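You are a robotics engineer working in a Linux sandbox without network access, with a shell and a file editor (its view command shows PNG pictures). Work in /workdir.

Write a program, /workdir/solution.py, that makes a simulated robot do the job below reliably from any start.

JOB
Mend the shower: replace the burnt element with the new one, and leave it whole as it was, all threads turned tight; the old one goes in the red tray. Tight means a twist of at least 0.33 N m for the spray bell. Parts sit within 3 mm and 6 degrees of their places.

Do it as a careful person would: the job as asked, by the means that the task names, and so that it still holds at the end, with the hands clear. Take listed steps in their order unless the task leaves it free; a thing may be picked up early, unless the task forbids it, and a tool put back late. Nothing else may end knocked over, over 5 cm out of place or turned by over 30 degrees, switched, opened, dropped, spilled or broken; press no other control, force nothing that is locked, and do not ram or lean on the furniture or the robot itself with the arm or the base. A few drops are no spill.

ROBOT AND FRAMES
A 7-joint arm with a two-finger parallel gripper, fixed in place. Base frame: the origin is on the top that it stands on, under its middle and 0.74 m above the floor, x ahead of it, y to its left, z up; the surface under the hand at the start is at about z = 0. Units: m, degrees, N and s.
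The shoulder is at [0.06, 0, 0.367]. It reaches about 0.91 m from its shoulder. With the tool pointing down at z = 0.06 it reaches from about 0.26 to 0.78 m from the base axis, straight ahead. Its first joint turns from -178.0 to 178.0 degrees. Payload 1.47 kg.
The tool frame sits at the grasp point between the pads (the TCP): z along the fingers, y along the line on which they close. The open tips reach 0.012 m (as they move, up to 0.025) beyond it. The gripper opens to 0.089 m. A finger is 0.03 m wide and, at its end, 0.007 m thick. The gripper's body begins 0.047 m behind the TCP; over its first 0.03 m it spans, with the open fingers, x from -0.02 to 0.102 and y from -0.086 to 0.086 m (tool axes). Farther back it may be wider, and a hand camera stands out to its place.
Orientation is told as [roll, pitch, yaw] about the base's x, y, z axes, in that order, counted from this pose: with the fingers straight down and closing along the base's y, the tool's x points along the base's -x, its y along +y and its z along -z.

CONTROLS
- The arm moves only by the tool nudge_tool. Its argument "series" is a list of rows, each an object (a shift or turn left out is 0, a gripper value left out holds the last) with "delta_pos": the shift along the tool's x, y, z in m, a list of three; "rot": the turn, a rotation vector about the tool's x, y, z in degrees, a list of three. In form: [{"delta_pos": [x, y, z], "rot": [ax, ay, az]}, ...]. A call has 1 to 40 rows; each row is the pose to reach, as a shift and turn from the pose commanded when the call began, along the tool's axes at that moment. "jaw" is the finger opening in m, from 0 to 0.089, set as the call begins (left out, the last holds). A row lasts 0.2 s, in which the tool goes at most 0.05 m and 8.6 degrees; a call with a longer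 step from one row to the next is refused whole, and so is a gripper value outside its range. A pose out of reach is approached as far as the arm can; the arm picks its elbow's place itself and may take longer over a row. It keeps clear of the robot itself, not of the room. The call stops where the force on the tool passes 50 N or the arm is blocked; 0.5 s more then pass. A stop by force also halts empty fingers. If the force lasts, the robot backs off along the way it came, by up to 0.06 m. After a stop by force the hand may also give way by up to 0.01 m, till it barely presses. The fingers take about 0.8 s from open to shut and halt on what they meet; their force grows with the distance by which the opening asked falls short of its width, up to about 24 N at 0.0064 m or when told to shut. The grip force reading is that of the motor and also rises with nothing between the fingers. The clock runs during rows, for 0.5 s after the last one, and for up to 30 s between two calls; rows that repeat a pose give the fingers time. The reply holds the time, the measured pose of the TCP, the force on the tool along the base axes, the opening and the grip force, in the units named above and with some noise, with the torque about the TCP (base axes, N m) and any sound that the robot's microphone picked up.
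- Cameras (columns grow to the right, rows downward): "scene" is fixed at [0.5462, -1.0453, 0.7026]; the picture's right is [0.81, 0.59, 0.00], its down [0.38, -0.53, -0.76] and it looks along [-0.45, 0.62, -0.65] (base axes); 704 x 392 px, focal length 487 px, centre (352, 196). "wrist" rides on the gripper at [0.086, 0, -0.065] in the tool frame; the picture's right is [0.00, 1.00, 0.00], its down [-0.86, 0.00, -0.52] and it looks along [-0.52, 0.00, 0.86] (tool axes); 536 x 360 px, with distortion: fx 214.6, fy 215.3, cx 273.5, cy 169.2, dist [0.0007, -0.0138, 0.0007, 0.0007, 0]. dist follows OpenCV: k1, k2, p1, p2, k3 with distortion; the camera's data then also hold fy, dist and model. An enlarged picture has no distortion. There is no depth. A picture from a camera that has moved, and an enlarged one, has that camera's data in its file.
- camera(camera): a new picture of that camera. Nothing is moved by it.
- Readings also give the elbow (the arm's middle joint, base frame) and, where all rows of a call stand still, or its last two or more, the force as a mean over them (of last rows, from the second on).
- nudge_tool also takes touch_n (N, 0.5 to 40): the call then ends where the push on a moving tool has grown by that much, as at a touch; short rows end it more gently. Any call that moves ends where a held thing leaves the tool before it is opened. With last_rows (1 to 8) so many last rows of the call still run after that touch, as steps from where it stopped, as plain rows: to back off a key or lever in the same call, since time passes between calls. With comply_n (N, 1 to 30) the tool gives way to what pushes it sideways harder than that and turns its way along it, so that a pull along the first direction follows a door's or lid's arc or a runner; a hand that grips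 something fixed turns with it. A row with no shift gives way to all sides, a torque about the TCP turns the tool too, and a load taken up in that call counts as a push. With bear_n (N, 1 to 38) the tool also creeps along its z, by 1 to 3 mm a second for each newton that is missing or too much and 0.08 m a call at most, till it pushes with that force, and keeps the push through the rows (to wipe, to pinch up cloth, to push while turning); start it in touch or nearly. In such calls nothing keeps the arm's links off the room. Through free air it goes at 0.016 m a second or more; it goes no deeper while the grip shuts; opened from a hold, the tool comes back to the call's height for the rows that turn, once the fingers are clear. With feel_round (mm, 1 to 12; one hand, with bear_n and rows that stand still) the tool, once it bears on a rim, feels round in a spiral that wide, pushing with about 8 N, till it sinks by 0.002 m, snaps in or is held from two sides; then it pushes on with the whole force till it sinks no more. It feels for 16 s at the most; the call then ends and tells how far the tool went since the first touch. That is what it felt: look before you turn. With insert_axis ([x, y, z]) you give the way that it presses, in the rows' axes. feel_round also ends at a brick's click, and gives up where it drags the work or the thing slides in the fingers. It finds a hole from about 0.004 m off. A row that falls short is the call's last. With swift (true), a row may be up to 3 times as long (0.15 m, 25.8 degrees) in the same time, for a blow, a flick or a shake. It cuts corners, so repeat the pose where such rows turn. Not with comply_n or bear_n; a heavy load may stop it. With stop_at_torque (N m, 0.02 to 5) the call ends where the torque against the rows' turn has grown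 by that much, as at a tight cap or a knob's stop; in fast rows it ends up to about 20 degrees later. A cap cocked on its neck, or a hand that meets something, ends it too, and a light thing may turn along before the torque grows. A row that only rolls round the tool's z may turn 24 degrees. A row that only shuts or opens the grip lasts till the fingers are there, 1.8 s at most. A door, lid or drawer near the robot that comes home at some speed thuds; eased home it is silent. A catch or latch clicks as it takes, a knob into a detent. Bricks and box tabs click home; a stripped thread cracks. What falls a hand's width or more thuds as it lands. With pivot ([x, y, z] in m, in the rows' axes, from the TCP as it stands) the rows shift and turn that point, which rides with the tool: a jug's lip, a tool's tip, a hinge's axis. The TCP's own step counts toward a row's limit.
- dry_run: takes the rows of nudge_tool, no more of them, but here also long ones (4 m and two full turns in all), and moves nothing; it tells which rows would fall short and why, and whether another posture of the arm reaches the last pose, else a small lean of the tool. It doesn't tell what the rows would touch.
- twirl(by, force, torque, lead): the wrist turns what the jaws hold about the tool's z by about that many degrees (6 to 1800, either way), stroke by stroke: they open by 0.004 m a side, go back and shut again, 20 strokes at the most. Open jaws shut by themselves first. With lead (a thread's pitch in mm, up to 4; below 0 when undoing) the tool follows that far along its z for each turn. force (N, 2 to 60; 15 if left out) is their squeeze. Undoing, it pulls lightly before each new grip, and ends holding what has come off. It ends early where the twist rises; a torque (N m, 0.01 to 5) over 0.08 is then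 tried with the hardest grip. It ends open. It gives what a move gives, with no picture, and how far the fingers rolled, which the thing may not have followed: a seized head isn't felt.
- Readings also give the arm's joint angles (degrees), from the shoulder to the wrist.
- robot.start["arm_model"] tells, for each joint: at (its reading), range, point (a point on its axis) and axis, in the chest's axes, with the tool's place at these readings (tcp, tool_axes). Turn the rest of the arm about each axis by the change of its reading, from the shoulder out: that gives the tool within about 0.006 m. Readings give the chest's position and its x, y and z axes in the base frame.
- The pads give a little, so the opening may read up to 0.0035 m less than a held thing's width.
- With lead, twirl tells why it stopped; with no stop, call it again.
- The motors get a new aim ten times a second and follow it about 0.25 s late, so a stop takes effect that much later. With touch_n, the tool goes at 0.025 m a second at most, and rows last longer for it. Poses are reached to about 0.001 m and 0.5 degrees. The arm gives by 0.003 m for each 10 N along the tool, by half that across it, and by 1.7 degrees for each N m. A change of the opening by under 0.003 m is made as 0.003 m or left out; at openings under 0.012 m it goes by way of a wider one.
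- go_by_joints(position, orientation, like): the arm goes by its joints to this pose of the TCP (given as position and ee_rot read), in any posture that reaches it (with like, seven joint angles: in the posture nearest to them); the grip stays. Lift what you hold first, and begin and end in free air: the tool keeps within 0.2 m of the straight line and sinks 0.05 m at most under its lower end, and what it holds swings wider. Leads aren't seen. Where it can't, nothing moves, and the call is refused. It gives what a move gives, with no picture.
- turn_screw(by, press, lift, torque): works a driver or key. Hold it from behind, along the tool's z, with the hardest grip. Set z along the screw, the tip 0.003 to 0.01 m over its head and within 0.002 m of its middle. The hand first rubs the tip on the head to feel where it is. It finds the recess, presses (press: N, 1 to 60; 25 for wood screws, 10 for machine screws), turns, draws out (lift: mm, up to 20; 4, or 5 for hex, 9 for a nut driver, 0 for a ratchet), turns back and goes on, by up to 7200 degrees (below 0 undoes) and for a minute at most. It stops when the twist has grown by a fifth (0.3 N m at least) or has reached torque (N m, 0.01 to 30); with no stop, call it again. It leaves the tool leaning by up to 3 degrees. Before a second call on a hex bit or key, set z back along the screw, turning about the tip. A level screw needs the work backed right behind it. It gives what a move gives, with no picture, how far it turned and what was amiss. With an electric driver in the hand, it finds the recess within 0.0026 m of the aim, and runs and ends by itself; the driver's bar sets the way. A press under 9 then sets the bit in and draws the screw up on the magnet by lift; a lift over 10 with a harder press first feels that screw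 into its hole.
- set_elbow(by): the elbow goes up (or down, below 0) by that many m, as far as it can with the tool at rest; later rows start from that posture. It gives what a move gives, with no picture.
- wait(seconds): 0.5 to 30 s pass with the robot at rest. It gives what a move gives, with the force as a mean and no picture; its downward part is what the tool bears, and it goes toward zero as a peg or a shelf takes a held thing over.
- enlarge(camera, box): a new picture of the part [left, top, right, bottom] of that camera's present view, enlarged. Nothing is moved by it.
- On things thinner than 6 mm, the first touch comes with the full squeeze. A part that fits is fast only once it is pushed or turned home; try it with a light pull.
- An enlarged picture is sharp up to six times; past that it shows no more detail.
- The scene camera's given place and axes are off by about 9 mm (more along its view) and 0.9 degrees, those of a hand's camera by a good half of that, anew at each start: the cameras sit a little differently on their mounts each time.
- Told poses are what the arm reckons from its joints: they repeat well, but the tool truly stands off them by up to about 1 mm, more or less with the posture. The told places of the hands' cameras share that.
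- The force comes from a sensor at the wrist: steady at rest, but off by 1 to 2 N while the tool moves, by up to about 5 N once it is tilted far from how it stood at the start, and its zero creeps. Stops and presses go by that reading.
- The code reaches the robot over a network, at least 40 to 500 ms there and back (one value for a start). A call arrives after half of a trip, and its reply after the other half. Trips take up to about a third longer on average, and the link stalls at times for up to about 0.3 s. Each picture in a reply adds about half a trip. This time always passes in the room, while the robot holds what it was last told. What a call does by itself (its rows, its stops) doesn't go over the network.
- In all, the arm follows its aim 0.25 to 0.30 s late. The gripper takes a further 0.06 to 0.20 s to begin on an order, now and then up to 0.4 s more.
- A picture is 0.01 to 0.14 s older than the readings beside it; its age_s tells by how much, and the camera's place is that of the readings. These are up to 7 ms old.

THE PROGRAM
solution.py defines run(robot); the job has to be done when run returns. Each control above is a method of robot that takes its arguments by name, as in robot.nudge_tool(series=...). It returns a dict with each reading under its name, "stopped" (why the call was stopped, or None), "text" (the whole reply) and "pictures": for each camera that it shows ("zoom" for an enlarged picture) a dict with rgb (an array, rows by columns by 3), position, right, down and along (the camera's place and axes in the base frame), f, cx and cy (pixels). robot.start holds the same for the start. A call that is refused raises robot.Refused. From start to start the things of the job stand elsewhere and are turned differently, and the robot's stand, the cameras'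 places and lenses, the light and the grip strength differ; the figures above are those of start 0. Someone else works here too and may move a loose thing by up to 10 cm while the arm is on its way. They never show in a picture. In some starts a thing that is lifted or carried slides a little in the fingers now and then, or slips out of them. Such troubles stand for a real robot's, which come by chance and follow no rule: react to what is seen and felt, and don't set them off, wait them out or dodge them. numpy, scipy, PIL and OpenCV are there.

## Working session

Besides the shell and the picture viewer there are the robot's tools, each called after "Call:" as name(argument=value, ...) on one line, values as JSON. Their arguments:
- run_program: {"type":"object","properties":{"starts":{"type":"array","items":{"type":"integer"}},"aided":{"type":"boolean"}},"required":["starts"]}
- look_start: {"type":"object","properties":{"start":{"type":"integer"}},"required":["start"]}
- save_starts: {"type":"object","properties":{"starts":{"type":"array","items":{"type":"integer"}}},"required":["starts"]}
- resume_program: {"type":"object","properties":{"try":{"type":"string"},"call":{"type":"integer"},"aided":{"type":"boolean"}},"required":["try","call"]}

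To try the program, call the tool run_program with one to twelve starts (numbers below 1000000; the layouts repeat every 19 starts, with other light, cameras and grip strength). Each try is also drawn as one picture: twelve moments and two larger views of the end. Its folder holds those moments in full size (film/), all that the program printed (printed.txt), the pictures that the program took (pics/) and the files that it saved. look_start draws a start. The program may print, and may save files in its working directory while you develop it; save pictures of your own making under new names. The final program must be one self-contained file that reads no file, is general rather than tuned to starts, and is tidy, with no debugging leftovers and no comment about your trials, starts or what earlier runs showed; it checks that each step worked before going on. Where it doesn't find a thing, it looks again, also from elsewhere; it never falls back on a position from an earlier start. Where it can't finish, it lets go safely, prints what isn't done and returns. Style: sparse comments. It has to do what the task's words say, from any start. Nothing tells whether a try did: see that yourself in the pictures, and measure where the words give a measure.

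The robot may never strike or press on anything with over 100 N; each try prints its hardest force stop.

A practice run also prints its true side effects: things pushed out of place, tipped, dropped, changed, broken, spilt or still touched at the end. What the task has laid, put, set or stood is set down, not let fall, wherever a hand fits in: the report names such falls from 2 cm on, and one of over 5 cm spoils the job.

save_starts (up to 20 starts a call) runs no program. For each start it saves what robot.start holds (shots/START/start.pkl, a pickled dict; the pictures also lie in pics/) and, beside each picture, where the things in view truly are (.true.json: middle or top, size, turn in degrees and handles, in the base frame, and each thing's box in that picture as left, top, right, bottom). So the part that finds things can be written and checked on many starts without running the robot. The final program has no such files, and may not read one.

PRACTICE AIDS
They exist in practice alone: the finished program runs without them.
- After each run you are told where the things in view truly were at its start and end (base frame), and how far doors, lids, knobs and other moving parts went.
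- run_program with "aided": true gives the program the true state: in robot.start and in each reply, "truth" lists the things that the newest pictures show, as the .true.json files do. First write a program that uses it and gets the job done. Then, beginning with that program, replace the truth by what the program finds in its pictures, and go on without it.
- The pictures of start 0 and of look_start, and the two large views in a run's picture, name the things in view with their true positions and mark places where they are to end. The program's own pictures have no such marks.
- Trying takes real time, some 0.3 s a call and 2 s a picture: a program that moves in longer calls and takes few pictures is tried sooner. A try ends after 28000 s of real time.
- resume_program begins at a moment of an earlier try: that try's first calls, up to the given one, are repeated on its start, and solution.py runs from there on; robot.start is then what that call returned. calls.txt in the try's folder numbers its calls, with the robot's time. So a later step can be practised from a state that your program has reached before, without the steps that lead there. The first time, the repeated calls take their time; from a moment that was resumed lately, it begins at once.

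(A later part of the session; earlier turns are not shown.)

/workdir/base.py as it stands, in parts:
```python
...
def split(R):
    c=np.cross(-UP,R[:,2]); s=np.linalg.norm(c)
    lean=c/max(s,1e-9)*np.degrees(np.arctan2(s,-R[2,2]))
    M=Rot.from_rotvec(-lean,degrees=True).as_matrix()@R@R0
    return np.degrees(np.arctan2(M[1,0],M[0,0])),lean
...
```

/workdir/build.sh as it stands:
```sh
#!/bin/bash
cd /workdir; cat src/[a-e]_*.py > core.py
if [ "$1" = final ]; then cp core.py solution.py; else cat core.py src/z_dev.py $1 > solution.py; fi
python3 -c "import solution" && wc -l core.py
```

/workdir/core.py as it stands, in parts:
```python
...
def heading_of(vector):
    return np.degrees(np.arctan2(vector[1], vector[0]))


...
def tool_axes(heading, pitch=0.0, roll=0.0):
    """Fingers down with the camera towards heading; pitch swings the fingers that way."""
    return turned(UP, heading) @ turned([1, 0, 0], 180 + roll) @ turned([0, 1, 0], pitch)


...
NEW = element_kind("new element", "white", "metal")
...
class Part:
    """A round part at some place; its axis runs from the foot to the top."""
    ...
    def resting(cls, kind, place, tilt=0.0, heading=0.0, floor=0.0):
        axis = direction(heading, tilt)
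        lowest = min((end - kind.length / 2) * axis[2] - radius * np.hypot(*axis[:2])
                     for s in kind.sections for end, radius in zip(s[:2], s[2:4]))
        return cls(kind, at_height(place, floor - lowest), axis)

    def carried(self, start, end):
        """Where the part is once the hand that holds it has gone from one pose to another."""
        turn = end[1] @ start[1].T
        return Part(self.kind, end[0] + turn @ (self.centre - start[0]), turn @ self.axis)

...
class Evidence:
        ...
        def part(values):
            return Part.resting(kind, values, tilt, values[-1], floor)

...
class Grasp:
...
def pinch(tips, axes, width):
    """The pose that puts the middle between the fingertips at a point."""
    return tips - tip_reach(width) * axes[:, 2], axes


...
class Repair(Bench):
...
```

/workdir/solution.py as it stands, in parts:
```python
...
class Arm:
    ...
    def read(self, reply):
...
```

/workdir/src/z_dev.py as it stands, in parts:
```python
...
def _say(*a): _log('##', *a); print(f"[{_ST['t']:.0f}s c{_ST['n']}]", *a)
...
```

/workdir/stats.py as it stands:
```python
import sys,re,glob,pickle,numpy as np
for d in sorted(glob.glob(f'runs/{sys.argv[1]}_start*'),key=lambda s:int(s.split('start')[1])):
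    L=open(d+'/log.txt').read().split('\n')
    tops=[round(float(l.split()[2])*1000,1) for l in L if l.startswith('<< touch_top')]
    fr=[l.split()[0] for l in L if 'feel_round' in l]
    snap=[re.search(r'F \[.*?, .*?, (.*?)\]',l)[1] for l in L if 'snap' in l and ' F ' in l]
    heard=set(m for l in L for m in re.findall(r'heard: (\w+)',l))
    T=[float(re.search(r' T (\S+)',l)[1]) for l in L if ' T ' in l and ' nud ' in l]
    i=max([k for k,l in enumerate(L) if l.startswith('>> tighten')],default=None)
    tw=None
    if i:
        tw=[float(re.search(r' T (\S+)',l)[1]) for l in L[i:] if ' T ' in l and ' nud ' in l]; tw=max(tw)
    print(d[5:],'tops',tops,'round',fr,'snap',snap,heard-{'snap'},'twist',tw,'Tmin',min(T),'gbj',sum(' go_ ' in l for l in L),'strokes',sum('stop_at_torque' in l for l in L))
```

```bash
cd /workdir && cat src/b_vision.py src/c_find.py
```

```text
# ---------------------------------------------------------------- pictures

def ramp(value, low, high):
    return np.clip((value - low) / (high - low) * 2 - 1, -1, 1)


class View:
    """A picture with its camera's place. Colours are judged against the table's."""

    def __init__(self, picture, position, axes, hand=()):
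        self.rgb = picture["rgb"]
        self.focal = np.array([picture["f"], picture.get("fy", picture["f"])])
        self.middle = np.array([picture["cx"], picture["cy"]]) - 0.5
        self.size = np.array(self.rgb.shape[1::-1])
        self.told = np.array(position, float), np.array(axes, float)
        self.position, self.axes = self.told
        self.hand = list(hand)
        self.tones = {}

    def corrected(self, fix):
        self.position = self.told[0] + fix[:3] @ self.told[1]
        self.axes = Rotation.from_rotvec(fix[3:]).as_matrix() @ self.told[1]
        return self

    def depth(self, points):
        return (points - self.position) @ self.axes[2]

    def project(self, points):
        local = (points - self.position) @ self.axes.T
        return self.middle + self.focal * local[..., :2] / np.maximum(local[..., 2:], 1e-3)

    def on_level(self, pixels, z):
        flat = (np.asarray(pixels, float) - self.middle) / self.focal
        rays = flat @ self.axes[:2] + self.axes[2]
        return self.position + rays * (z - self.position[2]) / np.minimum(rays[..., 2:], -1e-3)

    def scale(self, point):
        return self.focal[0] / max(self.depth(point), 0.02)

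    def within_reach(self):
        """The pixels that look at the level of the table where the arm works."""
        places = self.on_level(np.dstack(np.meshgrid(*map(np.arange, self.size))), 0)
        reach = np.linalg.norm((places - SHOULDER)[..., :2], axis=-1)
        return (reach > 0.3) & (reach < 0.8)

    def log_colours(self):
        red, green, blue = cv2.split(np.log(cv2.GaussianBlur(self.rgb.astype(np.float32), (0, 0), 0.8) + 6))
        return np.dstack([red - green, blue - green, green])

    def table_colour(self, within):
        """The commonest warm colour among the pixels chosen."""
        colours = self.log_colours()[within]
        colours = colours[colours[:, 0] - colours[:, 1] > 0.25]
        counts, reds, blues = np.histogram2d(*colours[:, :2].T, 60, [(-0.2, 1.0), (-1.0, 0.2)])
        i, j = np.unravel_index(cv2.GaussianBlur(counts, (0, 0), 1.5).argmax(), counts.shape)
        return np.median(colours[np.hypot(*(colours[:, :2] - [reds[i], blues[j]]).T) < 0.08], 0)

    def judge(self, table):
        """Maps from -1 to 1 of how far each pixel looks like each tone."""
        red, blue, light = cv2.split(self.log_colours() - np.float32(table))
        grey, hue = (blue - red) / 0.63, red + 0.9 * blue
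        plain = (np.abs(grey) < 0.25) & (np.abs(hue) < 0.06)
        if plain.mean() > 0.15:
            light = light - np.clip(np.median(light[plain]), -0.5, 0.5)
            grey = grey - np.median(grey[plain])
        pale = np.minimum(ramp(grey, 0.15, 0.5), ramp(-np.abs(hue), -0.3, -0.15))
        bright = np.minimum(ramp(grey + 0.6 * light, 0.45, 0.95), pale)
        black = np.minimum(ramp(grey - 0.6 * light, 0.3, 0.7), ramp(-light, -0.6, 0.2))
        paper = np.min([ramp(grey, 0.25, 0.45), ramp(-np.abs(hue), -0.13, -0.08), ramp(light, -0.4, -0.1)], 0)
        self.tones = {
            "white": np.minimum(0.65 * pale + 0.35 * bright, ramp(light, -1.3, -0.7)),
            "paper": np.maximum(cv2.morphologyEx(paper, cv2.MORPH_CLOSE, np.ones((5, 5))), -0.3),
            "metal": 0.1 + 0.3 * pale,
            "black": black,
            "hollow": ramp(-light, 1.4, 2.0),
            "charred": np.maximum(black, np.minimum(pale, ramp(-light, -0.4, 0.0))),
            "blue": ramp(grey, 1.0, 1.4),
            "red": ramp(hue, 0.15, 0.35),
            "tan": np.minimum(ramp(0.1 * light - hue, 0.03, 0.11), ramp(-grey, -0.7, -0.4)),
            "brass": ramp(-grey, -0.5, 0.0),
            "table": np.minimum(ramp(-np.abs(grey + 0.1), -0.7, -0.5), ramp(-np.abs(hue), -0.16, -0.1))}
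        return self

    def hull(self, piece):
        points = piece.outline()
        points = points[self.depth(points) > 0.015]
        return cv2.convexHull(self.project(points).astype(np.float32))[:, 0] if len(points) else None

    def covered(self, pieces, margin=0.0):
        mask = np.zeros(self.rgb.shape[:2], np.uint8)
        for piece in pieces:
            hull = self.hull(piece)
            if hull is not None:
                corners = np.round(hull).astype(np.int32)
                cv2.fillConvexPoly(mask, corners, 1)
                rim = int(2 * margin * self.scale(piece.outline().mean(0)))
                cv2.polylines(mask, [corners], True, 1, int(np.clip(rim, 1, 40)))
        return mask > 0


class Evidence:
    """What a view says about an outline, leaving out the pixels that known things explain."""

    def __init__(self, view, known=(), margin=0.003):
        self.view = view
        self.open = ~(view.covered(known, margin) | view.covered(view.hand, 0.002))
        self.tones = {name: tone * self.open for name, tone in view.tones.items()}

    def draw(self, pieces, border=0):
        """The pieces' numbers, painted in their order, and the part of the picture that they fill."""
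        hulls = [self.view.hull(piece) for piece in pieces]
        seen = [hull for hull in hulls if hull is not None] or [np.zeros((1, 2))]
        low = np.clip(np.vstack(seen).min(0) - border, 0, self.view.size - 1).astype(int)
        high = np.clip(np.vstack(seen).max(0) + border + 2, low + 1, self.view.size).astype(int)
        labels = np.zeros((high - low)[::-1], np.uint8)
        for number, hull in enumerate(hulls, 1):
            if hull is not None:
                cv2.fillConvexPoly(labels, np.round((hull - low) * 16).astype(np.int32), number, shift=4)
        return labels, np.s_[low[1]:high[1], low[0]:high[0]]

    def score(self, pieces):
        labels, window = self.draw(pieces)
        return sum(float(self.tones[piece.tone][window][labels == number].sum())
                   for number, piece in enumerate(pieces, 1) if piece.tone)

    def mean(self, pieces, tone):
        """How far the pieces of a tone look like it, from -1 to 1; -1 if next to nothing of them is in view."""
        labels, window = self.draw(pieces)
        inside = np.isin(labels, [n for n, piece in enumerate(pieces, 1) if piece.tone == tone])
        return float(self.tones[tone][window][inside].mean()) if inside.sum() >= 20 else -1.0

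    def match(self, pieces, tone):
        """Near 1 where the tone fills the outline and ends there."""
        border = max(2, int(0.004 * self.view.scale(pieces[0].outline().mean(0))))
        labels, window = self.draw(pieces, border)
        inside = np.isin(labels, [n for n, piece in enumerate(pieces, 1) if piece.tone == tone])
        around = (cv2.distanceTransform(np.uint8(labels == 0), cv2.DIST_L2, 3) <= border) & (labels == 0)
        if inside.sum() < 20 or not around.any():
            return 0.0
        whole = cv2.contourArea(cv2.convexHull(np.vstack([self.view.hull(piece) for piece in pieces])))
        values = self.tones[tone][window]
        return float(values[inside].mean() - values[around].mean()) / 2 * min(1, 1.3 * (labels > 0).sum() / whole)

    def blobs(self, tone, z, least, most):
        """Places at height z of the patches of a tone whose area lies between least and most."""
        _, _, stats, middles = cv2.connectedComponentsWithStats(np.uint8(self.tones[tone] > 0))
        places = self.view.on_level(middles[1:], z)
        areas = stats[1:, 4] * (self.view.depth(places) / self.view.focal[0]) ** 2
        near = np.hypot(*(places - SHOULDER)[:, :2].T) < 1.0
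        return list(places[near & (areas > least) & (areas < most) & (stats[1:, 4] > 8)])


def fit(shape, starts, steps, evidences, halvings=4, keep=1):
    """The values at which shape(values) covers most of its tones, by a pattern search."""
    def score(values):
        pieces = shape(values)
        return sum(evidence.score(pieces) for evidence in evidences)

    moves = [move for move in itertools.product((-1, 0, 1), repeat=len(steps)) if 0 < np.abs(move).sum() <= 2]
    moves = np.array(sorted(moves, key=lambda move: np.abs(move).sum())) * steps
    results = []
    for values in sorted(np.array(starts, float), key=score)[-keep:]:
        best = score(values)
        for level in range(halvings):
            for _ in range(8):
                before = best
                for move in moves / 2 ** level:
                    if (trial := score(values + move)) > best:
                        values, best = values + move, trial
                if best == before:
                    break
        results.append((best, values))
    return max(results, key=lambda result: result[0])[::-1]


# ---------------------------------------------------------------- finding things

def fit_part(kind, evidence, place, floor=0.0, halvings=4):
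    """The resting pose near a place that suits the picture best, and how well it matches."""
    view, results = evidence.view, []
    step = kind.radius / 4
    for tilt in (0.0, kind.lying_tilt, 180.0):
        def part(values):
            return Part.resting(kind, values, tilt, values[-1], floor)

        if tilt % 180:
            starts = [[*(place + direction(heading) * shift * kind.length)[:2], heading]
                      for heading in range(0, 360, 30) for shift in (-0.4, 0, 0.35)]
            steps, keep = [step, step, 12], 3
        else:
            starts = [(place + direction(heading) * shift * kind.radius)[:2]
                      for heading in range(0, 360, 90) for shift in (0, 1)]
            steps, keep = [step, step], 1
        values, score = fit(lambda v: part(v).seen_from(view), starts, steps, [evidence], halvings, keep)
        results.append((score - abs(score) * 0.03 * (tilt == 180), part(values)))
    best = max(results, key=lambda result: result[0])[1]
    return best, evidence.match(best.seen_from(view), kind.tone)


def spot_parts(kind, evidence, near, within=0.6):
    """Likely poses of a part in a wide picture, with how well they match, the likeliest first."""
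    area = 2 * kind.radius * kind.length
    places = evidence.blobs(kind.tone, kind.radius, 0.1 * area, 3 * area)
    places.sort(key=lambda place: apart(place, near))
    found = [fit_part(kind, evidence, place, halvings=3) for place in places[:5] if apart(place, near) < within]
    return sorted((f for f in found if f[1] > 0.3), key=lambda f: 0.5 * apart(f[0].centre, near) - f[1])


def right_way_up(cover, evidence):
    """A standing cover that is seen from above shows whether its open end is up."""
    cover_up = cover if cover.tilt < 90 else cover.flipped()
    sight = evidence.view.position - cover_up.top
    if cover_up.tilt > 30 or sight[2] < 0.4 * np.linalg.norm(sight):
        return cover
    hollow = evidence.mean([Cone(cover_up.top, UP, 0, 0, 0.015, 0.015, "hollow")], "hollow") > 0
    return cover_up.flipped() if hollow else cover_up


def fit_slide(part, evidence):
    """The held part, moved along its axis to where the picture shows it."""
    def slid(values):
        return Part(part.kind, part.centre - values[0] * part.axis, part.axis)

    starts = np.arange(0, part.kind.grip_depth, 0.002)[:, None]
    return slid(fit(lambda v: slid(v).seen_from(evidence.view), starts, [0.001], [evidence], 2)[0])


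def spot_tray(evidence, hints=()):
    found = []
    for place in [*hints, *evidence.blobs("red", 0.011, 0.002, 0.03)]:
        starts = [[*place[:2], heading] for heading in range(0, 180, 30)]
        tray = Tray(*fit(lambda v: Tray(*v).whole, starts, [0.008, 0.008, 10], [evidence], 3)[0])
        found.append((tray, evidence.match(tray.whole, "red")))
    return max(found, key=lambda f: f[1], default=(None, 0.0))


def spot_showers(evidence, hints=()):
    """Places where a white bell with a blue nozzle stands on the shower's body, the likeliest first."""
    def shower(values):
        return body_pieces(at_height(values, 0))[:1] + Part.resting(BELL, values, floor=SEAT).pieces

    patches = evidence.blobs("blue", 0.137, 0.0001, 0.004) + evidence.blobs("white", 0.1, 0.004, 0.03)
    found = []
    for place in [*hints, *patches]:
        values, _ = fit(shower, [place[:2]], [0.012, 0.012], [evidence], 3)
        blue = evidence.mean(shower(values), "blue")
        if all(apart(values, other) > 0.03 for _, other in found):
            found.append((evidence.match(shower(values), "white") + 0.2 * blue, at_height(values, 0)))
    return [place for match, place in sorted(found, key=lambda f: -f[0]) if match > 0.1]


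def fit_block(centre, evidences):
    starts = [[heading] for heading in range(0, 360, 10)]
    return fit(lambda v: block_pieces(centre, v[0]), starts, [4], evidences)[0][0]


def fit_leaflet(centre, evidences):
    starts = [[*(centre + direction(h + 90) * gap + direction(h) * aside)[:2], h]
              for h in range(0, 360, 20) for gap in (0.13, 0.25) for aside in (-0.15, 0, 0.15)]
    values, score = fit(lambda v: leaflet_pieces(*v)[1:], starts, [0.03, 0.03, 6], evidences, 4, 5)
    return leaflet_pieces(*values) if score > 10000 else []


def blade_heading(centre, evidence):
    """Heading of the brass contact in the empty seat."""
    def blade(values):
        axes = turned(UP, values[2])
        return [Box(at_height(values, 0), axes, [(-0.007, 0.007), (-0.0021, 0.0021), (SEAT, 0.070)], "brass"),
                Box(at_height(values, 0), axes, [(-0.007, 0.007), (-0.001, 0.001), (SEAT, BLADE_TOP)], "brass")]

    starts = [[*centre[:2], heading] for heading in range(0, 180, 15)]
    values, _ = fit(blade, starts, [0.0008, 0.0008, 6], [evidence])
    if evidence.match(blade(values), "brass") < 0.5:
        raise Unseen("the contact in the seat isn't seen")
    return values[2]


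def tab_heading(element, evidence):
    """Heading of the line through the upright element's brass tabs."""
    def with_tabs(values):
        axes = turned(UP, values[0])
        tabs = [Box(element.foot, axes, [(side * 0.0112, side * 0.0145), (-0.0024, 0.0024), (0.0135, 0.0142)], "brass")
                for side in (-1, 1)]
        return tabs + [Cone(element.foot, element.axis, 0.0165, NEW.length, 0.012, 0.0128)]

    facing = heading_of(evidence.view.position - element.foot)
    (heading,), _ = fit(with_tabs, [[facing + a] for a in range(-90, 90, 6)], [3], [evidence], 3)
    if evidence.mean(with_tabs([heading]), "brass") < 0:
        raise Unseen("the element's tabs aren't seen")
    return heading


HOLE_PITCH = 0.0048
HOLES = np.array([k * HOLE_PITCH * np.exp(2j * np.pi * j / (6 * k)) for k in range(1, 5) for j in range(6 * k)])


def spray_holes(view, face):
    """Pixels of the bell's holes, their places in its pattern, and the pattern's turn in radians."""
    mm = view.scale(face) / 1000
    grey = cv2.GaussianBlur(view.rgb[..., 1].astype(np.float32), (0, 0), 0.7)
    kernel = cv2.getStructuringElement(cv2.MORPH_ELLIPSE, (int(3.2 * mm) | 1,) * 2)
    dark = grey < 0.8 * cv2.morphologyEx(grey, cv2.MORPH_CLOSE, kernel)
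    _, _, stats, middles = cv2.connectedComponentsWithStats(np.uint8(dark))
    area = stats[:, 4] / mm ** 2
    pixels = middles[(area > 0.3) & (area < 3) & (stats[:, 2:4].max(1) < 2.6 * mm)]
    spots = view.on_level(pixels, face[2]) @ [1, 1j, 0]
    among = ((np.abs(spots[:, None] - spots) < 0.0075).sum(1) >= 3) & (np.abs(spots - face @ [1, 1j, 0]) < 0.036)
    pixels, spots = pixels[among], spots[among]
    if len(spots) < 25:
        raise Unseen("the spray holes aren't seen")
    ticks = np.arange(-0.008, 0.0081, 0.0005)
    centres = np.median(spots.real) + 1j * np.median(spots.imag) + (ticks[:, None] + 1j * ticks).ravel()
    rings = np.abs(spots - centres[:, None]) / HOLE_PITCH
    centre = centres[np.exp(-((rings - np.clip(rings.round(), 1, 4)) / 0.15) ** 2).sum(1).argmax()]
    turns = np.radians(np.arange(0, 60, 1.5))
    misses = np.abs((spots - centre)[None, :, None] - np.exp(1j * turns)[:, None, None] * HOLES)
    best = np.exp(-(misses.min(2) / 0.001) ** 2).sum(1).argmax()
    matched = misses[best].min(1) < 0.0018
    if matched.sum() < 25:
        raise Unseen("the spray holes don't form their pattern")
    return pixels[matched], HOLES[misses[best].argmin(1)][matched], turns[best]


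def calibrate(views, face, fix):
    """The camera's mounting error and the place of the bell's face, from views all round it."""
    found = [spray_holes(view.corrected(fix), face) for view in views]
    first = found[0][2]
    patterns = [holes * np.exp(1j * np.pi / 3 * np.round((turn - first) * 3 / np.pi)) for _, holes, turn in found]

    def misses(x):
        seen = [view.corrected(x[:6]).on_level(pixels, face[2]) for view, (pixels, _, _) in zip(views, found)]
        expected = x[6] + 1j * x[7] + np.concatenate(patterns) * np.exp(1j * x[8])
        errors = (np.vstack(seen) @ [1, 1j, 0] - expected) * 1000
        return np.r_[errors.real, errors.imag, x[:3] / 0.005, x[3:6] / 0.003]

    result = least_squares(misses, np.r_[fix, face[:2], first], x_scale=0.001)
    if np.sqrt(np.mean(result.fun ** 2)) > 0.6:
        raise Unseen("the views of the bell don't agree")
    return result.x[:6], at_height(result.x[6:8], face[2])
```

Call:
run_program(starts=[3,10], aided=true)

```text
start 3: the program ran to its end; ended at 445 s after 232 calls; force stops 0; side effects: none; picture: runs/034_start3/film.png
truly, at the start (base frame, m): new element middle [0.4, -0.458, 0.015], turned -123.0 degrees; spray bell middle [0.29, -0.346, 0.105], turned -45.0 degrees; scrap tray top [0.468, -0.585, 0.004], turned -14.0 degrees; shower leaflet middle [0.413, -0.154, 0.133], turned -53.0 degrees
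truly, at the end (base frame, m): spray bell middle [0.29, -0.346, 0.106], turned -139.0 degrees; burnt element middle [0.471, -0.588, 0.028], turned -46.0 degrees; scrap tray top [0.468, -0.585, 0.004], turned -14.0 degrees; shower leaflet middle [0.413, -0.154, 0.133], turned -53.0 degrees; red tray middle [0.468, -0.585, 0.011], turned -14.0 degrees
[218s c113] HOOK drops into the tray
[222s c115] SETBACK in lay_out the new element slipped out of the fingers <new element [ 442.1 -580.1   63.4] t95 h-63>
Setback: the new element slipped out of the fingers.
The shower is mended.

start 10: the program ran to its end; ended at 331 s after 155 calls; force stops 0; side effects: none; picture: runs/034_start10/film.png
truly, at the start (base frame, m): new element middle [0.526, 0.347, 0.015], turned 17.0 degrees; spray bell middle [0.573, 0.276, 0.105], turned -135.0 degrees; scrap tray top [0.401, 0.106, 0.004], turned 164.0 degrees
truly, at the end (base frame, m): heating chamber cover middle [0.44, 0.221, 0.028], turned -137.0 degrees; new element middle [0.435, 0.078, 0.019], turned -10.0 degrees; spray bell middle [0.36, 0.34, 0.043], turned -94.0 degrees; burnt element middle [0.403, 0.105, 0.028], turned -138.0 degrees; scrap tray top [0.401, 0.105, 0.004], turned 164.0 degrees; red tray middle [0.401, 0.105, 0.011], turned 164.0 degrees; shower leaflet middle [0.704, 0.048, 0.133], turned -143.0 degrees
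[232s c112] HOOK drops into the tray
[235s c114] SETBACK in lay_out the new element slipped out of the fingers <new element [429.9  97.2  58.8] t96 h76>
Setback: the new element slipped out of the fingers.
[249s c121] SETBACK in take the hand can't get at the new element 
Setback: the hand can't get at the new element.
[258s c125] SETBACK in take the hand can't get at the new element 
Setback: the hand can't get at the new element.
[268s c129] SETBACK in take the hand can't get at the new element 
Setback: the hand can't get at the new element.
[276s c133] SETBACK in take the hand can't get at the new element 
Setback: the hand can't get at the new element.
[285s c137] SETBACK in take the hand can't get at the new element 
Setback: the hand can't get at the new element.
[297s c141] SETBACK in take the hand can't get at the new element 
Setback: the hand can't get at the new element.
[307s c145] SETBACK in take the hand can't get at the new element 
Setback: the hand can't get at the new element.
[315s c149] SETBACK in take the hand can't get at the new element 
Setback: the hand can't get at the new element.
[324s c153] SETBACK in take the hand can't get at the new element 
Setback: the hand can't get at the new element.
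Stopped: the hand can't get at the new element. Not done: press the new element in, put the cover back, screw the spray bell on tight.
```

```bash
cd /workdir && ls runs/034_start10 runs/034_start10/pics | head -70 && grep -n "inspect\|find\|spot_tray" runs/034_start10/log.txt | tail -12; grep -n ">> take\|>> upright\|>> lay_out\|<< inspect\|<< set_down" runs/034_start3/log.txt | tail -22
```

```text
runs/034_start10:
calls.txt
film
film.png
log.txt
pics
pics.pkl
printed.txt
solution.py

runs/034_start10/pics:
000_scene.json
000_scene.png
000_wrist.json
000_wrist.png
004_zoom.json
004_zoom.png
006_zoom.json
006_zoom.png
007_zoom.json
007_zoom.png
010_zoom.json
010_zoom.png
011_zoom.json
011_zoom.png
013_zoom.json
013_zoom.png
014_zoom.json
014_zoom.png
017_zoom.json
017_zoom.png
020_zoom.json
020_zoom.png
022_zoom.json
022_zoom.png
079_zoom.json
079_zoom.png
099_zoom.json
099_zoom.png
102_zoom.json
102_zoom.png
117_zoom.json
117_zoom.png
123_zoom.json
123_zoom.png
126_zoom.json
126_zoom.png
129_zoom.json
129_zoom.png
130_zoom.json
130_zoom.png
132_zoom.json
132_zoom.png
149_zoom.json
149_zoom.png
150_zoom.json
150_zoom.png
153_zoom.json
153_zoom.png
154_zoom.json
154_zoom.png
158_zoom.json
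158_zoom.png
159_zoom.json
159_zoom.png
162_zoom.json
162_zoom.png
163_zoom.json
163_zoom.png
167_zoom.json
489:>> find new element
498:>> inspect <new element [432.1  76.9  14.9] t96 h78>
501:<< inspect <new element [435.6  76.9  18.9] t96 h76>
502:<< find <new element [435.6  76.9  18.9] t96 h76>
513:>> find new element
522:>> inspect <new element [433.9  74.8  14.9] t96 h75>
525:<< inspect <new element [434.9  75.8  18.9] t96 h76>
526:<< find <new element [434.9  75.8  18.9] t96 h76>
537:>> find new element
544:>> inspect <new element [433.2  79.4  14.9] t96 h75>
547:<< inspect <new element [434.7  77.9  18.9] t96 h75>
548:<< find <new element [434.7  77.9  18.9] t96 h75>
290:>> take_off new element
292:>> upright new element .
306:<< inspect <new element [ 400.2 -457.    14.9] t96 h-123>
308:>> take <new element [ 400.2 -457.    14.9] t96 h-123> .
315:<< inspect <new element [ 399.7 -457.5   14.9] t96 h-123>
328:>> lay_out
341:>> take_off new element
343:>> upright new element .
358:<< inspect <new element [ 435.5 -562.5   28. ] t0 h-0>
364:>> take <new element [ 435.5 -562.5   28. ] t0 h-0> .
373:<< inspect <new element [ 435.5 -562.5   28. ] t0 h-0>
435:>> take_off cover
437:>> upright cover .
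451:<< inspect <cover [ 300.1 -539.9   28. ] t0 h-0>
454:>> take <cover [ 300.1 -539.9   28. ] t0 h-0> .
460:<< inspect <cover [ 276.2 -468.9   28. ] t0 h-0>
466:<< inspect <cover [ 275.5 -468.2   28. ] t0 h-0>
508:>> take_off spray bell
510:>> upright spray bell .
523:<< inspect <spray bell [ 160.5 -480.3   43. ] t0 h-0>
526:>> take <spray bell [ 160.5 -480.3   43. ] t0 h-0> .
532:<< inspect <spray bell [ 160.5 -480.3   43. ] t0 h-0>
```

View /workdir/runs/034_start10/film.png

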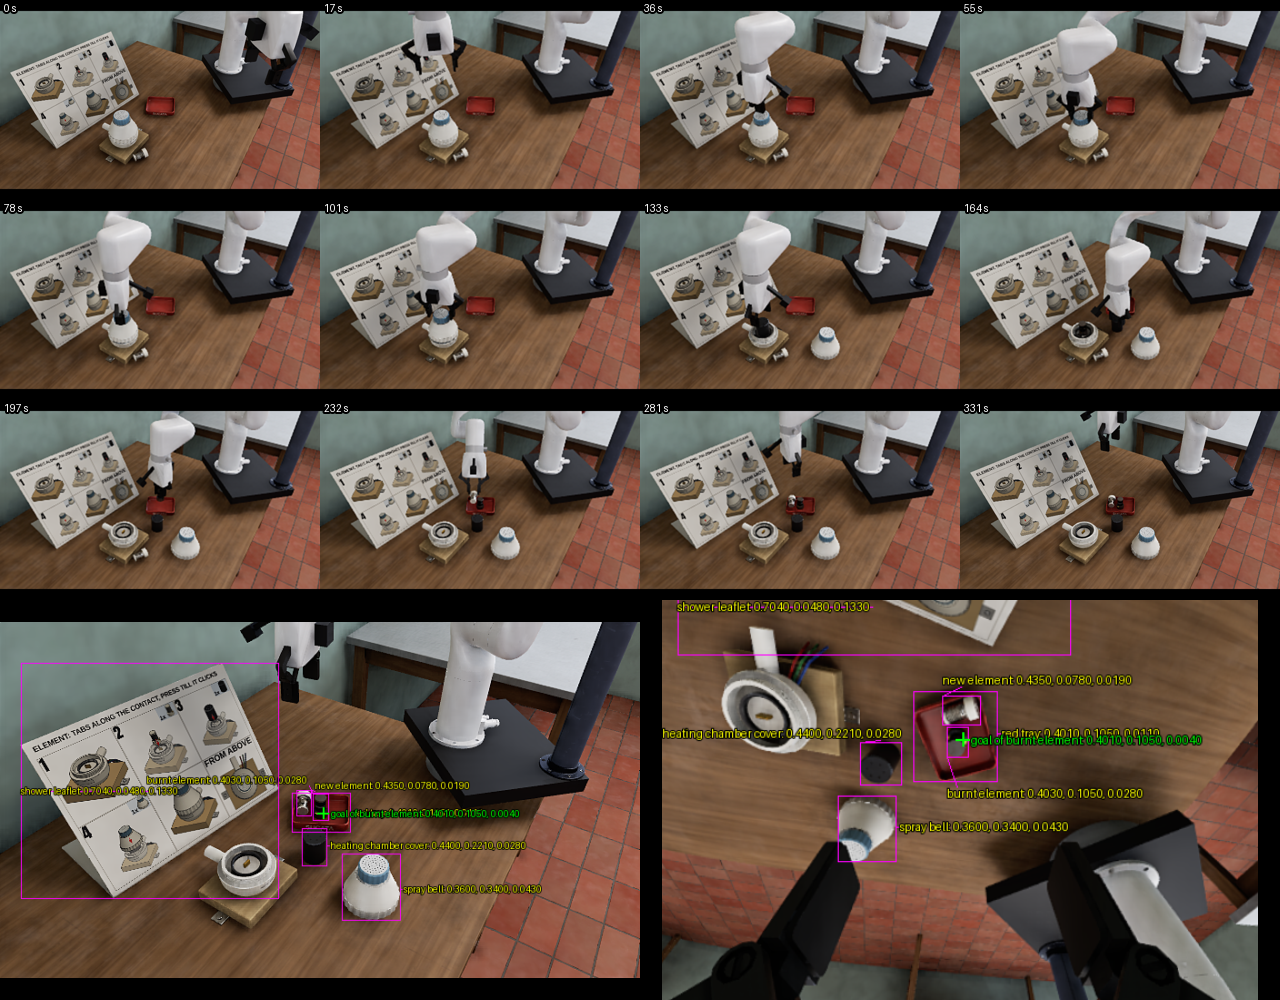

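```bash
cd /workdir && cat > hook_up.py <<'EOF'

_DONE = []
_take = Repair.take
def _wrong_way(part):
    kind = part.kind; turn = 180 - part.tilt; pitch = turn / 2 + 7; width = 0.032
    for heading in [heading_of(part.axis)]:
        axes = tool_axes(heading, pitch)
        tips = part.foot + part.axis * 0.007 + 0.003 * axes[:, 2]
        start = pinch(tips, axes, width); end = pinch(tips, tool_axes(heading, pitch - turn), width)
        moved = part.carried(start, end)
        landed = Part.resting(kind, moved.centre, moved.tilt, heading_of(moved.axis))
        yield Grasp(start, width, 0.0, then=(end[0] + landed.centre - moved.centre, end[1]))
def _tk(s, part, grasps, least=0.002):
    if part.kind is NEW and not _DONE and grasps is turning_grasps:
        _DONE.append(1); _say('HOOK stands the element on its head')
        return _take(s, part, _wrong_way, 0.004)
    return _take(s, part, grasps, least)
Repair.take = _tk
EOF
./build.sh hook_up.py
```

```text
1583 core.py
```

Call:
run_program(starts=[3,10,0,8], aided=true)

```text
start 3: the program ran to its end; ended at 549 s after 287 calls; force stops 0; side effects: none; picture: runs/035_start3/film.png
truly, at the start (base frame, m): new element middle [0.4, -0.458, 0.015], turned -123.0 degrees; spray bell middle [0.29, -0.346, 0.105], turned -45.0 degrees; scrap tray top [0.468, -0.585, 0.004], turned -14.0 degrees; shower leaflet middle [0.413, -0.154, 0.133], turned -53.0 degrees
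truly, at the end (base frame, m): spray bell middle [0.29, -0.346, 0.106], turned -137.0 degrees; burnt element middle [0.469, -0.588, 0.028], turned -45.0 degrees; scrap tray top [0.468, -0.585, 0.004], turned -14.0 degrees; shower leaflet middle [0.413, -0.154, 0.133], turned -53.0 degrees; red tray middle [0.468, -0.585, 0.011], turned -14.0 degrees
[233s c122] HOOK stands the element on its head
The shower is mended.

start 10: the program ran to its end; ended at 583 s after 293 calls; force stops 0; side effects: none; picture: runs/035_start10/film.png
truly, at the start (base frame, m): new element middle [0.526, 0.347, 0.015], turned 17.0 degrees; spray bell middle [0.573, 0.276, 0.105], turned -135.0 degrees; scrap tray top [0.401, 0.106, 0.004], turned 164.0 degrees
truly, at the end (base frame, m): spray bell middle [0.573, 0.276, 0.106], turned 37.0 degrees; burnt element middle [0.402, 0.106, 0.028], turned -135.0 degrees; scrap tray top [0.401, 0.106, 0.004], turned 164.0 degrees; shower leaflet middle [0.704, 0.048, 0.133], turned -143.0 degrees; red tray middle [0.401, 0.106, 0.011], turned 164.0 degrees
[246s c121] HOOK stands the element on its head
The shower is mended.

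start 0: the program ran to its end; ended at 586 s after 310 calls; force stops 0; side effects: none; picture: runs/035_start0/film.png
truly, at the start (base frame, m): new element middle [0.128, -0.567, 0.015], turned -64.0 degrees; spray bell middle [0.219, -0.488, 0.105], turned -45.0 degrees; scrap tray top [0.301, -0.647, 0.004], turned 48.0 degrees
truly, at the end (base frame, m): spray bell middle [0.219, -0.488, 0.106], turned -129.0 degrees; burnt element middle [0.299, -0.648, 0.028], turned -45.0 degrees; scrap tray top [0.301, -0.647, 0.004], turned 48.0 degrees; red tray middle [0.301, -0.647, 0.011], turned 48.0 degrees; shower leaflet middle [0.427, -0.304, 0.133], turned -38.0 degrees
[227s c119] HOOK stands the element on its head
The shower is mended.

start 8: the program ran to its end; ended at 545 s after 291 calls; force stops 0; side effects: none; picture: runs/035_start8/film.png
truly, at the start (base frame, m): new element middle [0.731, -0.331, 0.015], turned -2.0 degrees; spray bell middle [0.45, -0.24, 0.105], turned 0.0 degrees; scrap tray top [0.723, -0.224, 0.004], turned -18.0 degrees; shower leaflet middle [0.542, 0.033, 0.133], turned 16.0 degrees
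truly, at the end (base frame, m): spray bell middle [0.45, -0.24, 0.106], turned -98.0 degrees; burnt element middle [0.723, -0.223, 0.028], turned 0.0 degrees; scrap tray top [0.723, -0.224, 0.004], turned -18.0 degrees; shower leaflet middle [0.542, 0.033, 0.133], turned 16.0 degrees; red tray middle [0.723, -0.224, 0.011], turned -18.0 degrees
[202s c105] SETBACK in take the new element is no longer where it was seen 
Setback: the new element is no longer where it was seen.
[244s c126] HOOK stands the element on its head
The shower is mended.
```

```bash
cd /workdir && for s in 3 10 0 8; do echo "start $s"; awk '/HOOK/{f=1} f' runs/035_start$s/log.txt | grep "<< inspect <new\|<< take " | cut -c1-90 | head -9; done; python3 stats.py 035
```

```text
start 3
<< inspect <new element [   0.2 -499.9   14.9] t96 h144>
<< take <grasp w0.032 o0.052 c0.00 spin-122 lean49>
<< inspect <new element [  12.1 -508.4   24. ] t180 h-1>
<< inspect <new element [  10.7 -507.6   24. ] t180 h-1>
<< inspect <new element [  11.7 -507.6   24. ] t180 h-1>
<< take <grasp w0.032 o0.052 c0.00 spin62 lean49>
<< inspect <new element [   1.  -500.8   14.9] t96 h146>
<< inspect <new element [   0.8 -500.9   14.9] t96 h146>
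<< inspect <new element [   2.8 -502.9   14.9] t96 h146>
start 10
<< inspect <new element [420.  460.2  14.9] t96 h142>
<< take <grasp w0.032 o0.052 c0.00 spin94 lean49>
<< inspect <new element [430.2 451.9  24. ] t180 h0>
<< inspect <new element [431.3 451.8  24. ] t180 h0>
<< inspect <new element [430.8 451.3  24. ] t180 h0>
<< take <grasp w0.032 o0.052 c0.00 spin-61 lean49>
<< inspect <new element [418.8 455.9  14.9] t96 h170>
<< inspect <new element [418.7 456.   14.9] t96 h170>
<< inspect <new element [418.7 456.   14.9] t96 h170>
start 0
<< inspect <new element [  19.6 -600.1   14.9] t96 h176>
<< take <grasp w0.032 o0.052 c0.00 spin-94 lean49>
<< inspect <new element [  31.9 -601.7   24. ] t180 h-1>
<< inspect <new element [  32.3 -601.8   24. ] t180 h-1>
<< inspect <new element [  32.8 -602.3   24. ] t180 h-1>
<< take <grasp w0.032 o0.052 c0.00 spin61 lean49>
<< inspect <new element [  22.2 -594.1   14.9] t96 h148>
<< inspect <new element [  22.4 -594.4   14.9] t96 h148>
<< inspect <new element [  22.4 -594.4   14.9] t96 h148>
start 8
<< inspect <new element [ 260.9 -492.8   14.9] t96 h176>
<< take <grasp w0.032 o0.052 c0.00 spin-120 lean49>
<< inspect <new element [ 273.2 -493.2   24. ] t180 h-0>
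<< inspect <new element [ 273.3 -493.5   24. ] t180 h-0>
<< inspect <new element [ 274.3 -493.5   24. ] t180 h-0>
<< take <grasp w0.032 o0.052 c0.00 spin62 lean49>
<< inspect <new element [ 262.3 -493.5   14.9] t96 h176>
<< inspect <new element [ 261.8 -492.9   14.9] t96 h174>
<< inspect <new element [ 262.3 -493.4   14.9] t96 h174>
035_start0 tops [-0.2, -0.7, -0.2, 0.7, -0.2, -0.6, 8.9, 0.0] round [] snap ['16.35'] {'pop'} twist 0.46 Tmin -0.27 gbj 0 strokes 4
035_start3 tops [0.1, -0.4, 0.1, 1.3, 0.1, -0.4, 9.2, 0.2] round [] snap ['19.69'] {'pop'} twist 0.46 Tmin -0.15 gbj 0 strokes 4
035_start8 tops [0.4, -0.1, 0.0, 1.3, 0.2, -0.1, 9.3, 0.1] round [] snap ['18.01'] {'pop'} twist 0.5 Tmin -0.18 gbj 0 strokes 4
035_start10 tops [0.1, -0.3, 0.0, 1.1, -0.1, -0.3, 9.1, 0.1] round [] snap ['16.89'] {'pop'} twist 0.49 Tmin -0.21 gbj 0 strokes 4
```

```bash
cd /workdir && ./build.sh final && awk 'length>120{print FILENAME": "FNR}' solution.py; python3 -m pyflakes solution.py 2>&1 | head; python3 - <<'EOF'
import ast,re,collections
src=open('solution.py').read(); t=ast.parse(src)
names=[n.name for n in ast.walk(t) if isinstance(n,(ast.FunctionDef,ast.ClassDef))]
for n in t.body:
    if isinstance(n,ast.Assign):
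        names+=[x.id for tg in n.targets for x in ast.walk(tg) if isinstance(x,ast.Name)]
print('unused:',[n for n in names if len(re.findall(r'\b'+n+r'\b',src))<2 and not n.startswith('__')])
attrs=set(re.findall(r'self\.(\w+)\s*(?:,[^=\n]*)?=[^=]',src))
print('attrs once:',[a for a in attrs if len(re.findall(r'\.'+a+r'\b',src))<2])
print('tones:',{k:len(re.findall('"'+k+'"',src)) for k in 'white paper metal black hollow charred blue red tan brass table'.split()})
EOF
grep -n "#" solution.py | grep -v "# ----"; grep -n "print(\|open(\|truth\|pickle" solution.py; tail -c 300 solution.py; cp solution.py old/final_036.py; rm -rf old/src_036; cp -r src old/src_036
```

```text
1583 core.py
python3.13: No module named pyflakes
unused: []
attrs once: []
tones: {'white': 10, 'paper': 2, 'metal': 2, 'black': 4, 'hollow': 3, 'charred': 3, 'blue': 4, 'red': 7, 'tan': 4, 'brass': 6, 'table': 2}
16:SLIDE = 0.012       # room left under a carried part, in case it slides in the fingers
19:LEAD = 0.003        # of the bell's thread, a turn
20:STROKE = 280.0      # degrees that the wrist turns the bell in one grip
145:    width: float        # where it is gripped from above
146:    grip_depth: float   # of the fingertips below its top
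147:    waist: float        # height at which it is gripped to be turned over
148:    holds: tuple        # (height, width) of the grips across it as it lies, the best first
1040:        # The looks don't cover the top of the shower, so the next try feels there first.
1244:            print(f"Setback: {setback}.")
1579:            print(f"Stopped: {setback}. Not done: {', '.join(list(steps)[number:])}.")
1582:        print("The shower is mended.")
_on}
    for number, step in enumerate(steps.values()):
        if setback := job.attempt(step):
            print(f"Stopped: {setback}. Not done: {', '.join(list(steps)[number:])}.")
            break
    else:
        print("The shower is mended.")
    job.setback_in(lambda: job.arm.rise_to(0.3))
```

Call:
run_program(starts=[3000,3001,3002,3003,3004,3005,3006,3007,3008,3009,3010,3011])

```text
start 3000: the program ran to its end; ended at 506 s after 248 calls; force stops 0; side effects: none; picture: runs/036_start3000/film.png
truly, at the start (base frame, m): new element middle [0.344, -0.505, 0.015], turned -156.0 degrees; spray bell middle [0.148, -0.417, 0.105], turned -45.0 degrees; scrap tray top [0.245, -0.599, 0.004], turned -26.0 degrees
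truly, at the end (base frame, m): spray bell middle [0.148, -0.417, 0.106], turned 150.0 degrees; burnt element middle [0.247, -0.599, 0.028], turned -45.0 degrees; scrap tray top [0.245, -0.599, 0.004], turned -26.0 degrees; shower leaflet middle [0.337, -0.268, 0.133], turned -41.0 degrees; red tray middle [0.245, -0.599, 0.011], turned -26.0 degrees
The shower is mended.

start 3001: the program ran to its end; ended at 541 s after 299 calls; force stops 0; side effects: none; picture: runs/036_start3001/film.png
truly, at the start (base frame, m): new element middle [0.337, -0.564, 0.015], turned 170.0 degrees; spray bell middle [0.29, -0.346, 0.105], turned -45.0 degrees; scrap tray top [0.454, -0.45, 0.004], turned 4.0 degrees; shower leaflet middle [0.586, -0.243, 0.133], turned -38.0 degrees
truly, at the end (base frame, m): spray bell middle [0.29, -0.346, 0.106], turned -134.0 degrees; burnt element middle [0.457, -0.45, 0.028], turned -45.0 degrees; scrap tray top [0.454, -0.45, 0.004], turned 4.0 degrees; red tray middle [0.454, -0.45, 0.011], turned 4.0 degrees; shower leaflet middle [0.586, -0.243, 0.133], turned -38.0 degrees
Setback: the cover slipped out of the fingers.
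The shower is mended.

start 3002: the program ran to its end; ended at 481 s after 248 calls; force stops 0; side effects: none; picture: runs/036_start3002/film.png
truly, at the start (base frame, m): new element middle [0.128, -0.567, 0.015], turned -64.0 degrees; spray bell middle [0.219, -0.488, 0.105], turned -45.0 degrees; scrap tray top [0.301, -0.647, 0.004], turned 48.0 degrees
truly, at the end (base frame, m): spray bell middle [0.219, -0.488, 0.106], turned -130.0 degrees; burnt element middle [0.299, -0.648, 0.028], turned -45.0 degrees; scrap tray top [0.301, -0.647, 0.004], turned 48.0 degrees; red tray middle [0.301, -0.647, 0.011], turned 48.0 degrees; shower leaflet middle [0.427, -0.304, 0.133], turned -38.0 degrees
The shower is mended.

start 3003: the program ran to its end; ended at 497 s after 250 calls; force stops 0; side effects: none; picture: runs/036_start3003/film.png
truly, at the start (base frame, m): new element middle [0.323, -0.521, 0.015], turned -179.0 degrees; spray bell middle [0.184, -0.382, 0.105], turned -45.0 degrees; scrap tray top [0.409, -0.603, 0.004], turned -64.0 degrees; shower leaflet middle [0.352, -0.143, 0.133], turned -40.0 degrees
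truly, at the end (base frame, m): spray bell middle [0.184, -0.382, 0.106], turned 161.0 degrees; burnt element middle [0.409, -0.604, 0.028], turned -45.0 degrees; scrap tray top [0.409, -0.603, 0.004], turned -64.0 degrees; shower leaflet middle [0.352, -0.143, 0.133], turned -40.0 degrees; red tray middle [0.409, -0.603, 0.011], turned -64.0 degrees
The shower is mended.

start 3004: the program ran to its end; ended at 541 s after 246 calls; force stops 0; side effects: none; picture: runs/036_start3004/film.png
truly, at the start (base frame, m): new element middle [0.186, -0.478, 0.015], turned 25.0 degrees; spray bell middle [0.219, -0.346, 0.105], turned -45.0 degrees; scrap tray top [0.392, -0.617, 0.004], turned -42.0 degrees
truly, at the end (base frame, m): spray bell middle [0.219, -0.346, 0.106], turned 131.0 degrees; burnt element middle [0.391, -0.618, 0.028], turned -45.0 degrees; scrap tray top [0.392, -0.617, 0.004], turned -43.0 degrees; shower leaflet middle [0.423, -0.109, 0.133], turned -52.0 degrees; red tray middle [0.392, -0.617, 0.011], turned -43.0 degrees
The shower is mended.

start 3005: the program ran to its end; ended at 495 s after 249 calls; force stops 0; side effects: none; picture: runs/036_start3005/film.png
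truly, at the start (base frame, m): new element middle [0.4, -0.458, 0.015], turned -123.0 degrees; spray bell middle [0.29, -0.346, 0.105], turned -45.0 degrees; scrap tray top [0.468, -0.585, 0.004], turned -14.0 degrees; shower leaflet middle [0.413, -0.154, 0.133], turned -53.0 degrees
truly, at the end (base frame, m): spray bell middle [0.29, -0.346, 0.106], turned -145.0 degrees; burnt element middle [0.468, -0.589, 0.028], turned -45.0 degrees; scrap tray top [0.468, -0.585, 0.004], turned -14.0 degrees; shower leaflet middle [0.413, -0.154, 0.133], turned -53.0 degrees; red tray middle [0.468, -0.585, 0.011], turned -14.0 degrees
The shower is mended.

start 3006: the program ran to its end; ended at 527 s after 250 calls; force stops 0; side effects: none; picture: runs/036_start3006/film.png
truly, at the start (base frame, m): new element middle [0.348, -0.537, 0.015], turned -110.0 degrees; spray bell middle [0.184, -0.452, 0.105], turned -45.0 degrees; scrap tray top [0.265, -0.631, 0.004], turned -26.0 degrees; shower leaflet middle [0.357, -0.264, 0.133], turned -61.0 degrees; red tray middle [0.265, -0.631, 0.011], turned -26.0 degrees
truly, at the end (base frame, m): spray bell middle [0.184, -0.452, 0.106], turned -144.0 degrees; burnt element middle [0.265, -0.633, 0.028], turned -45.0 degrees; scrap tray top [0.265, -0.631, 0.004], turned -26.0 degrees; shower leaflet middle [0.357, -0.264, 0.133], turned -61.0 degrees; red tray middle [0.265, -0.631, 0.011], turned -26.0 degrees
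The shower is mended.

start 3007: the program ran to its end; ended at 494 s after 256 calls; force stops 0; side effects: none; picture: runs/036_start3007/film.png
truly, at the start (base frame, m): new element middle [0.365, -0.444, 0.015], turned 33.0 degrees; spray bell middle [0.219, -0.417, 0.105], turned -45.0 degrees; scrap tray top [0.25, -0.668, 0.004], turned 6.0 degrees; red tray middle [0.25, -0.668, 0.011], turned 6.0 degrees
truly, at the end (base frame, m): spray bell middle [0.219, -0.417, 0.106], turned -137.0 degrees; burnt element middle [0.25, -0.667, 0.028], turned -40.0 degrees; scrap tray top [0.25, -0.668, 0.004], turned 6.0 degrees; shower leaflet middle [0.418, -0.216, 0.133], turned -49.0 degrees; red tray middle [0.25, -0.668, 0.011], turned 6.0 degrees
Setback: the new element is no longer where it was seen.
The shower is mended.

start 3008: the program ran to its end; ended at 497 s after 252 calls; force stops 0; side effects: none; picture: runs/036_start3008/film.png
truly, at the start (base frame, m): new element middle [0.402, -0.449, 0.015], turned -74.0 degrees; spray bell middle [0.29, -0.417, 0.105], turned -45.0 degrees; scrap tray top [0.458, -0.57, 0.004], turned 157.0 degrees; shower leaflet middle [0.544, -0.327, 0.133], turned -35.0 degrees
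truly, at the end (base frame, m): spray bell middle [0.29, -0.417, 0.106], turned -137.0 degrees; burnt element middle [0.458, -0.57, 0.028], turned -45.0 degrees; scrap tray top [0.458, -0.57, 0.004], turned 157.0 degrees; shower leaflet middle [0.544, -0.327, 0.133], turned -35.0 degrees; red tray middle [0.458, -0.57, 0.011], turned 157.0 degrees
The shower is mended.

start 3009: the program ran to its end; ended at 748 s after 331 calls; force stops 0; side effects: none; picture: runs/036_start3009/film.png
truly, at the start (base frame, m): new element middle [0.419, -0.535, 0.015], turned 103.0 degrees; spray bell middle [0.29, -0.488, 0.105], turned -45.0 degrees; scrap tray top [0.594, -0.615, 0.004], turned -52.0 degrees; shower leaflet middle [0.452, -0.289, 0.133], turned -61.0 degrees
truly, at the end (base frame, m): spray bell middle [0.29, -0.488, 0.106], turned -133.0 degrees; burnt element middle [0.601, -0.627, 0.028], turned -48.0 degrees; scrap tray top [0.594, -0.615, 0.004], turned -52.0 degrees; shower leaflet middle [0.452, -0.289, 0.133], turned -61.0 degrees; red tray middle [0.594, -0.615, 0.011], turned -52.0 degrees
Setback: the cover slipped out of the fingers.
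Setback: the new element slipped out of the fingers.
Setback: the hand can't get at the new element.
Setback: the hand can't get at the new element.
Setback: the hand can't get at the new element.
Setback: the hand can't get at the new element.
Setback: the hand can't get at the new element.
Setback: the hand can't get at the new element.
Setback: the hand can't get at the new element.
Setback: the hand can't get at the new element.
The shower is mended.

start 3010: the program ran to its end; ended at 627 s after 269 calls; force stops 0; side effects: none; picture: runs/036_start3010/film.png
truly, at the start (base frame, m): new element middle [0.731, -0.331, 0.015], turned -2.0 degrees; spray bell middle [0.45, -0.24, 0.105], turned 0.0 degrees; scrap tray top [0.723, -0.224, 0.004], turned -18.0 degrees
truly, at the end (base frame, m): spray bell middle [0.45, -0.24, 0.106], turned -95.0 degrees; burnt element middle [0.722, -0.226, 0.028], turned 0.0 degrees; scrap tray top [0.723, -0.224, 0.004], turned -18.0 degrees; shower leaflet middle [0.542, 0.033, 0.133], turned 16.0 degrees; red tray middle [0.723, -0.224, 0.011], turned -18.0 degrees
Setback: the new element is no longer where it was seen.
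The shower is mended.

start 3011: the program ran to its end; ended at 530 s after 254 calls; force stops 0; side effects: none; picture: runs/036_start3011/film.png
truly, at the start (base frame, m): new element middle [0.222, -0.548, 0.015], turned -123.0 degrees; spray bell middle [0.29, -0.417, 0.105], turned -45.0 degrees; scrap tray top [0.382, -0.621, 0.004], turned -85.0 degrees; shower leaflet middle [0.474, -0.23, 0.133], turned -42.0 degrees
truly, at the end (base frame, m): spray bell middle [0.29, -0.417, 0.106], turned -127.0 degrees; burnt element middle [0.382, -0.622, 0.028], turned -45.0 degrees; scrap tray top [0.382, -0.621, 0.004], turned -85.0 degrees; shower leaflet middle [0.474, -0.23, 0.133], turned -42.0 degrees; red tray middle [0.382, -0.621, 0.011], turned -85.0 degrees
The shower is mended.
```

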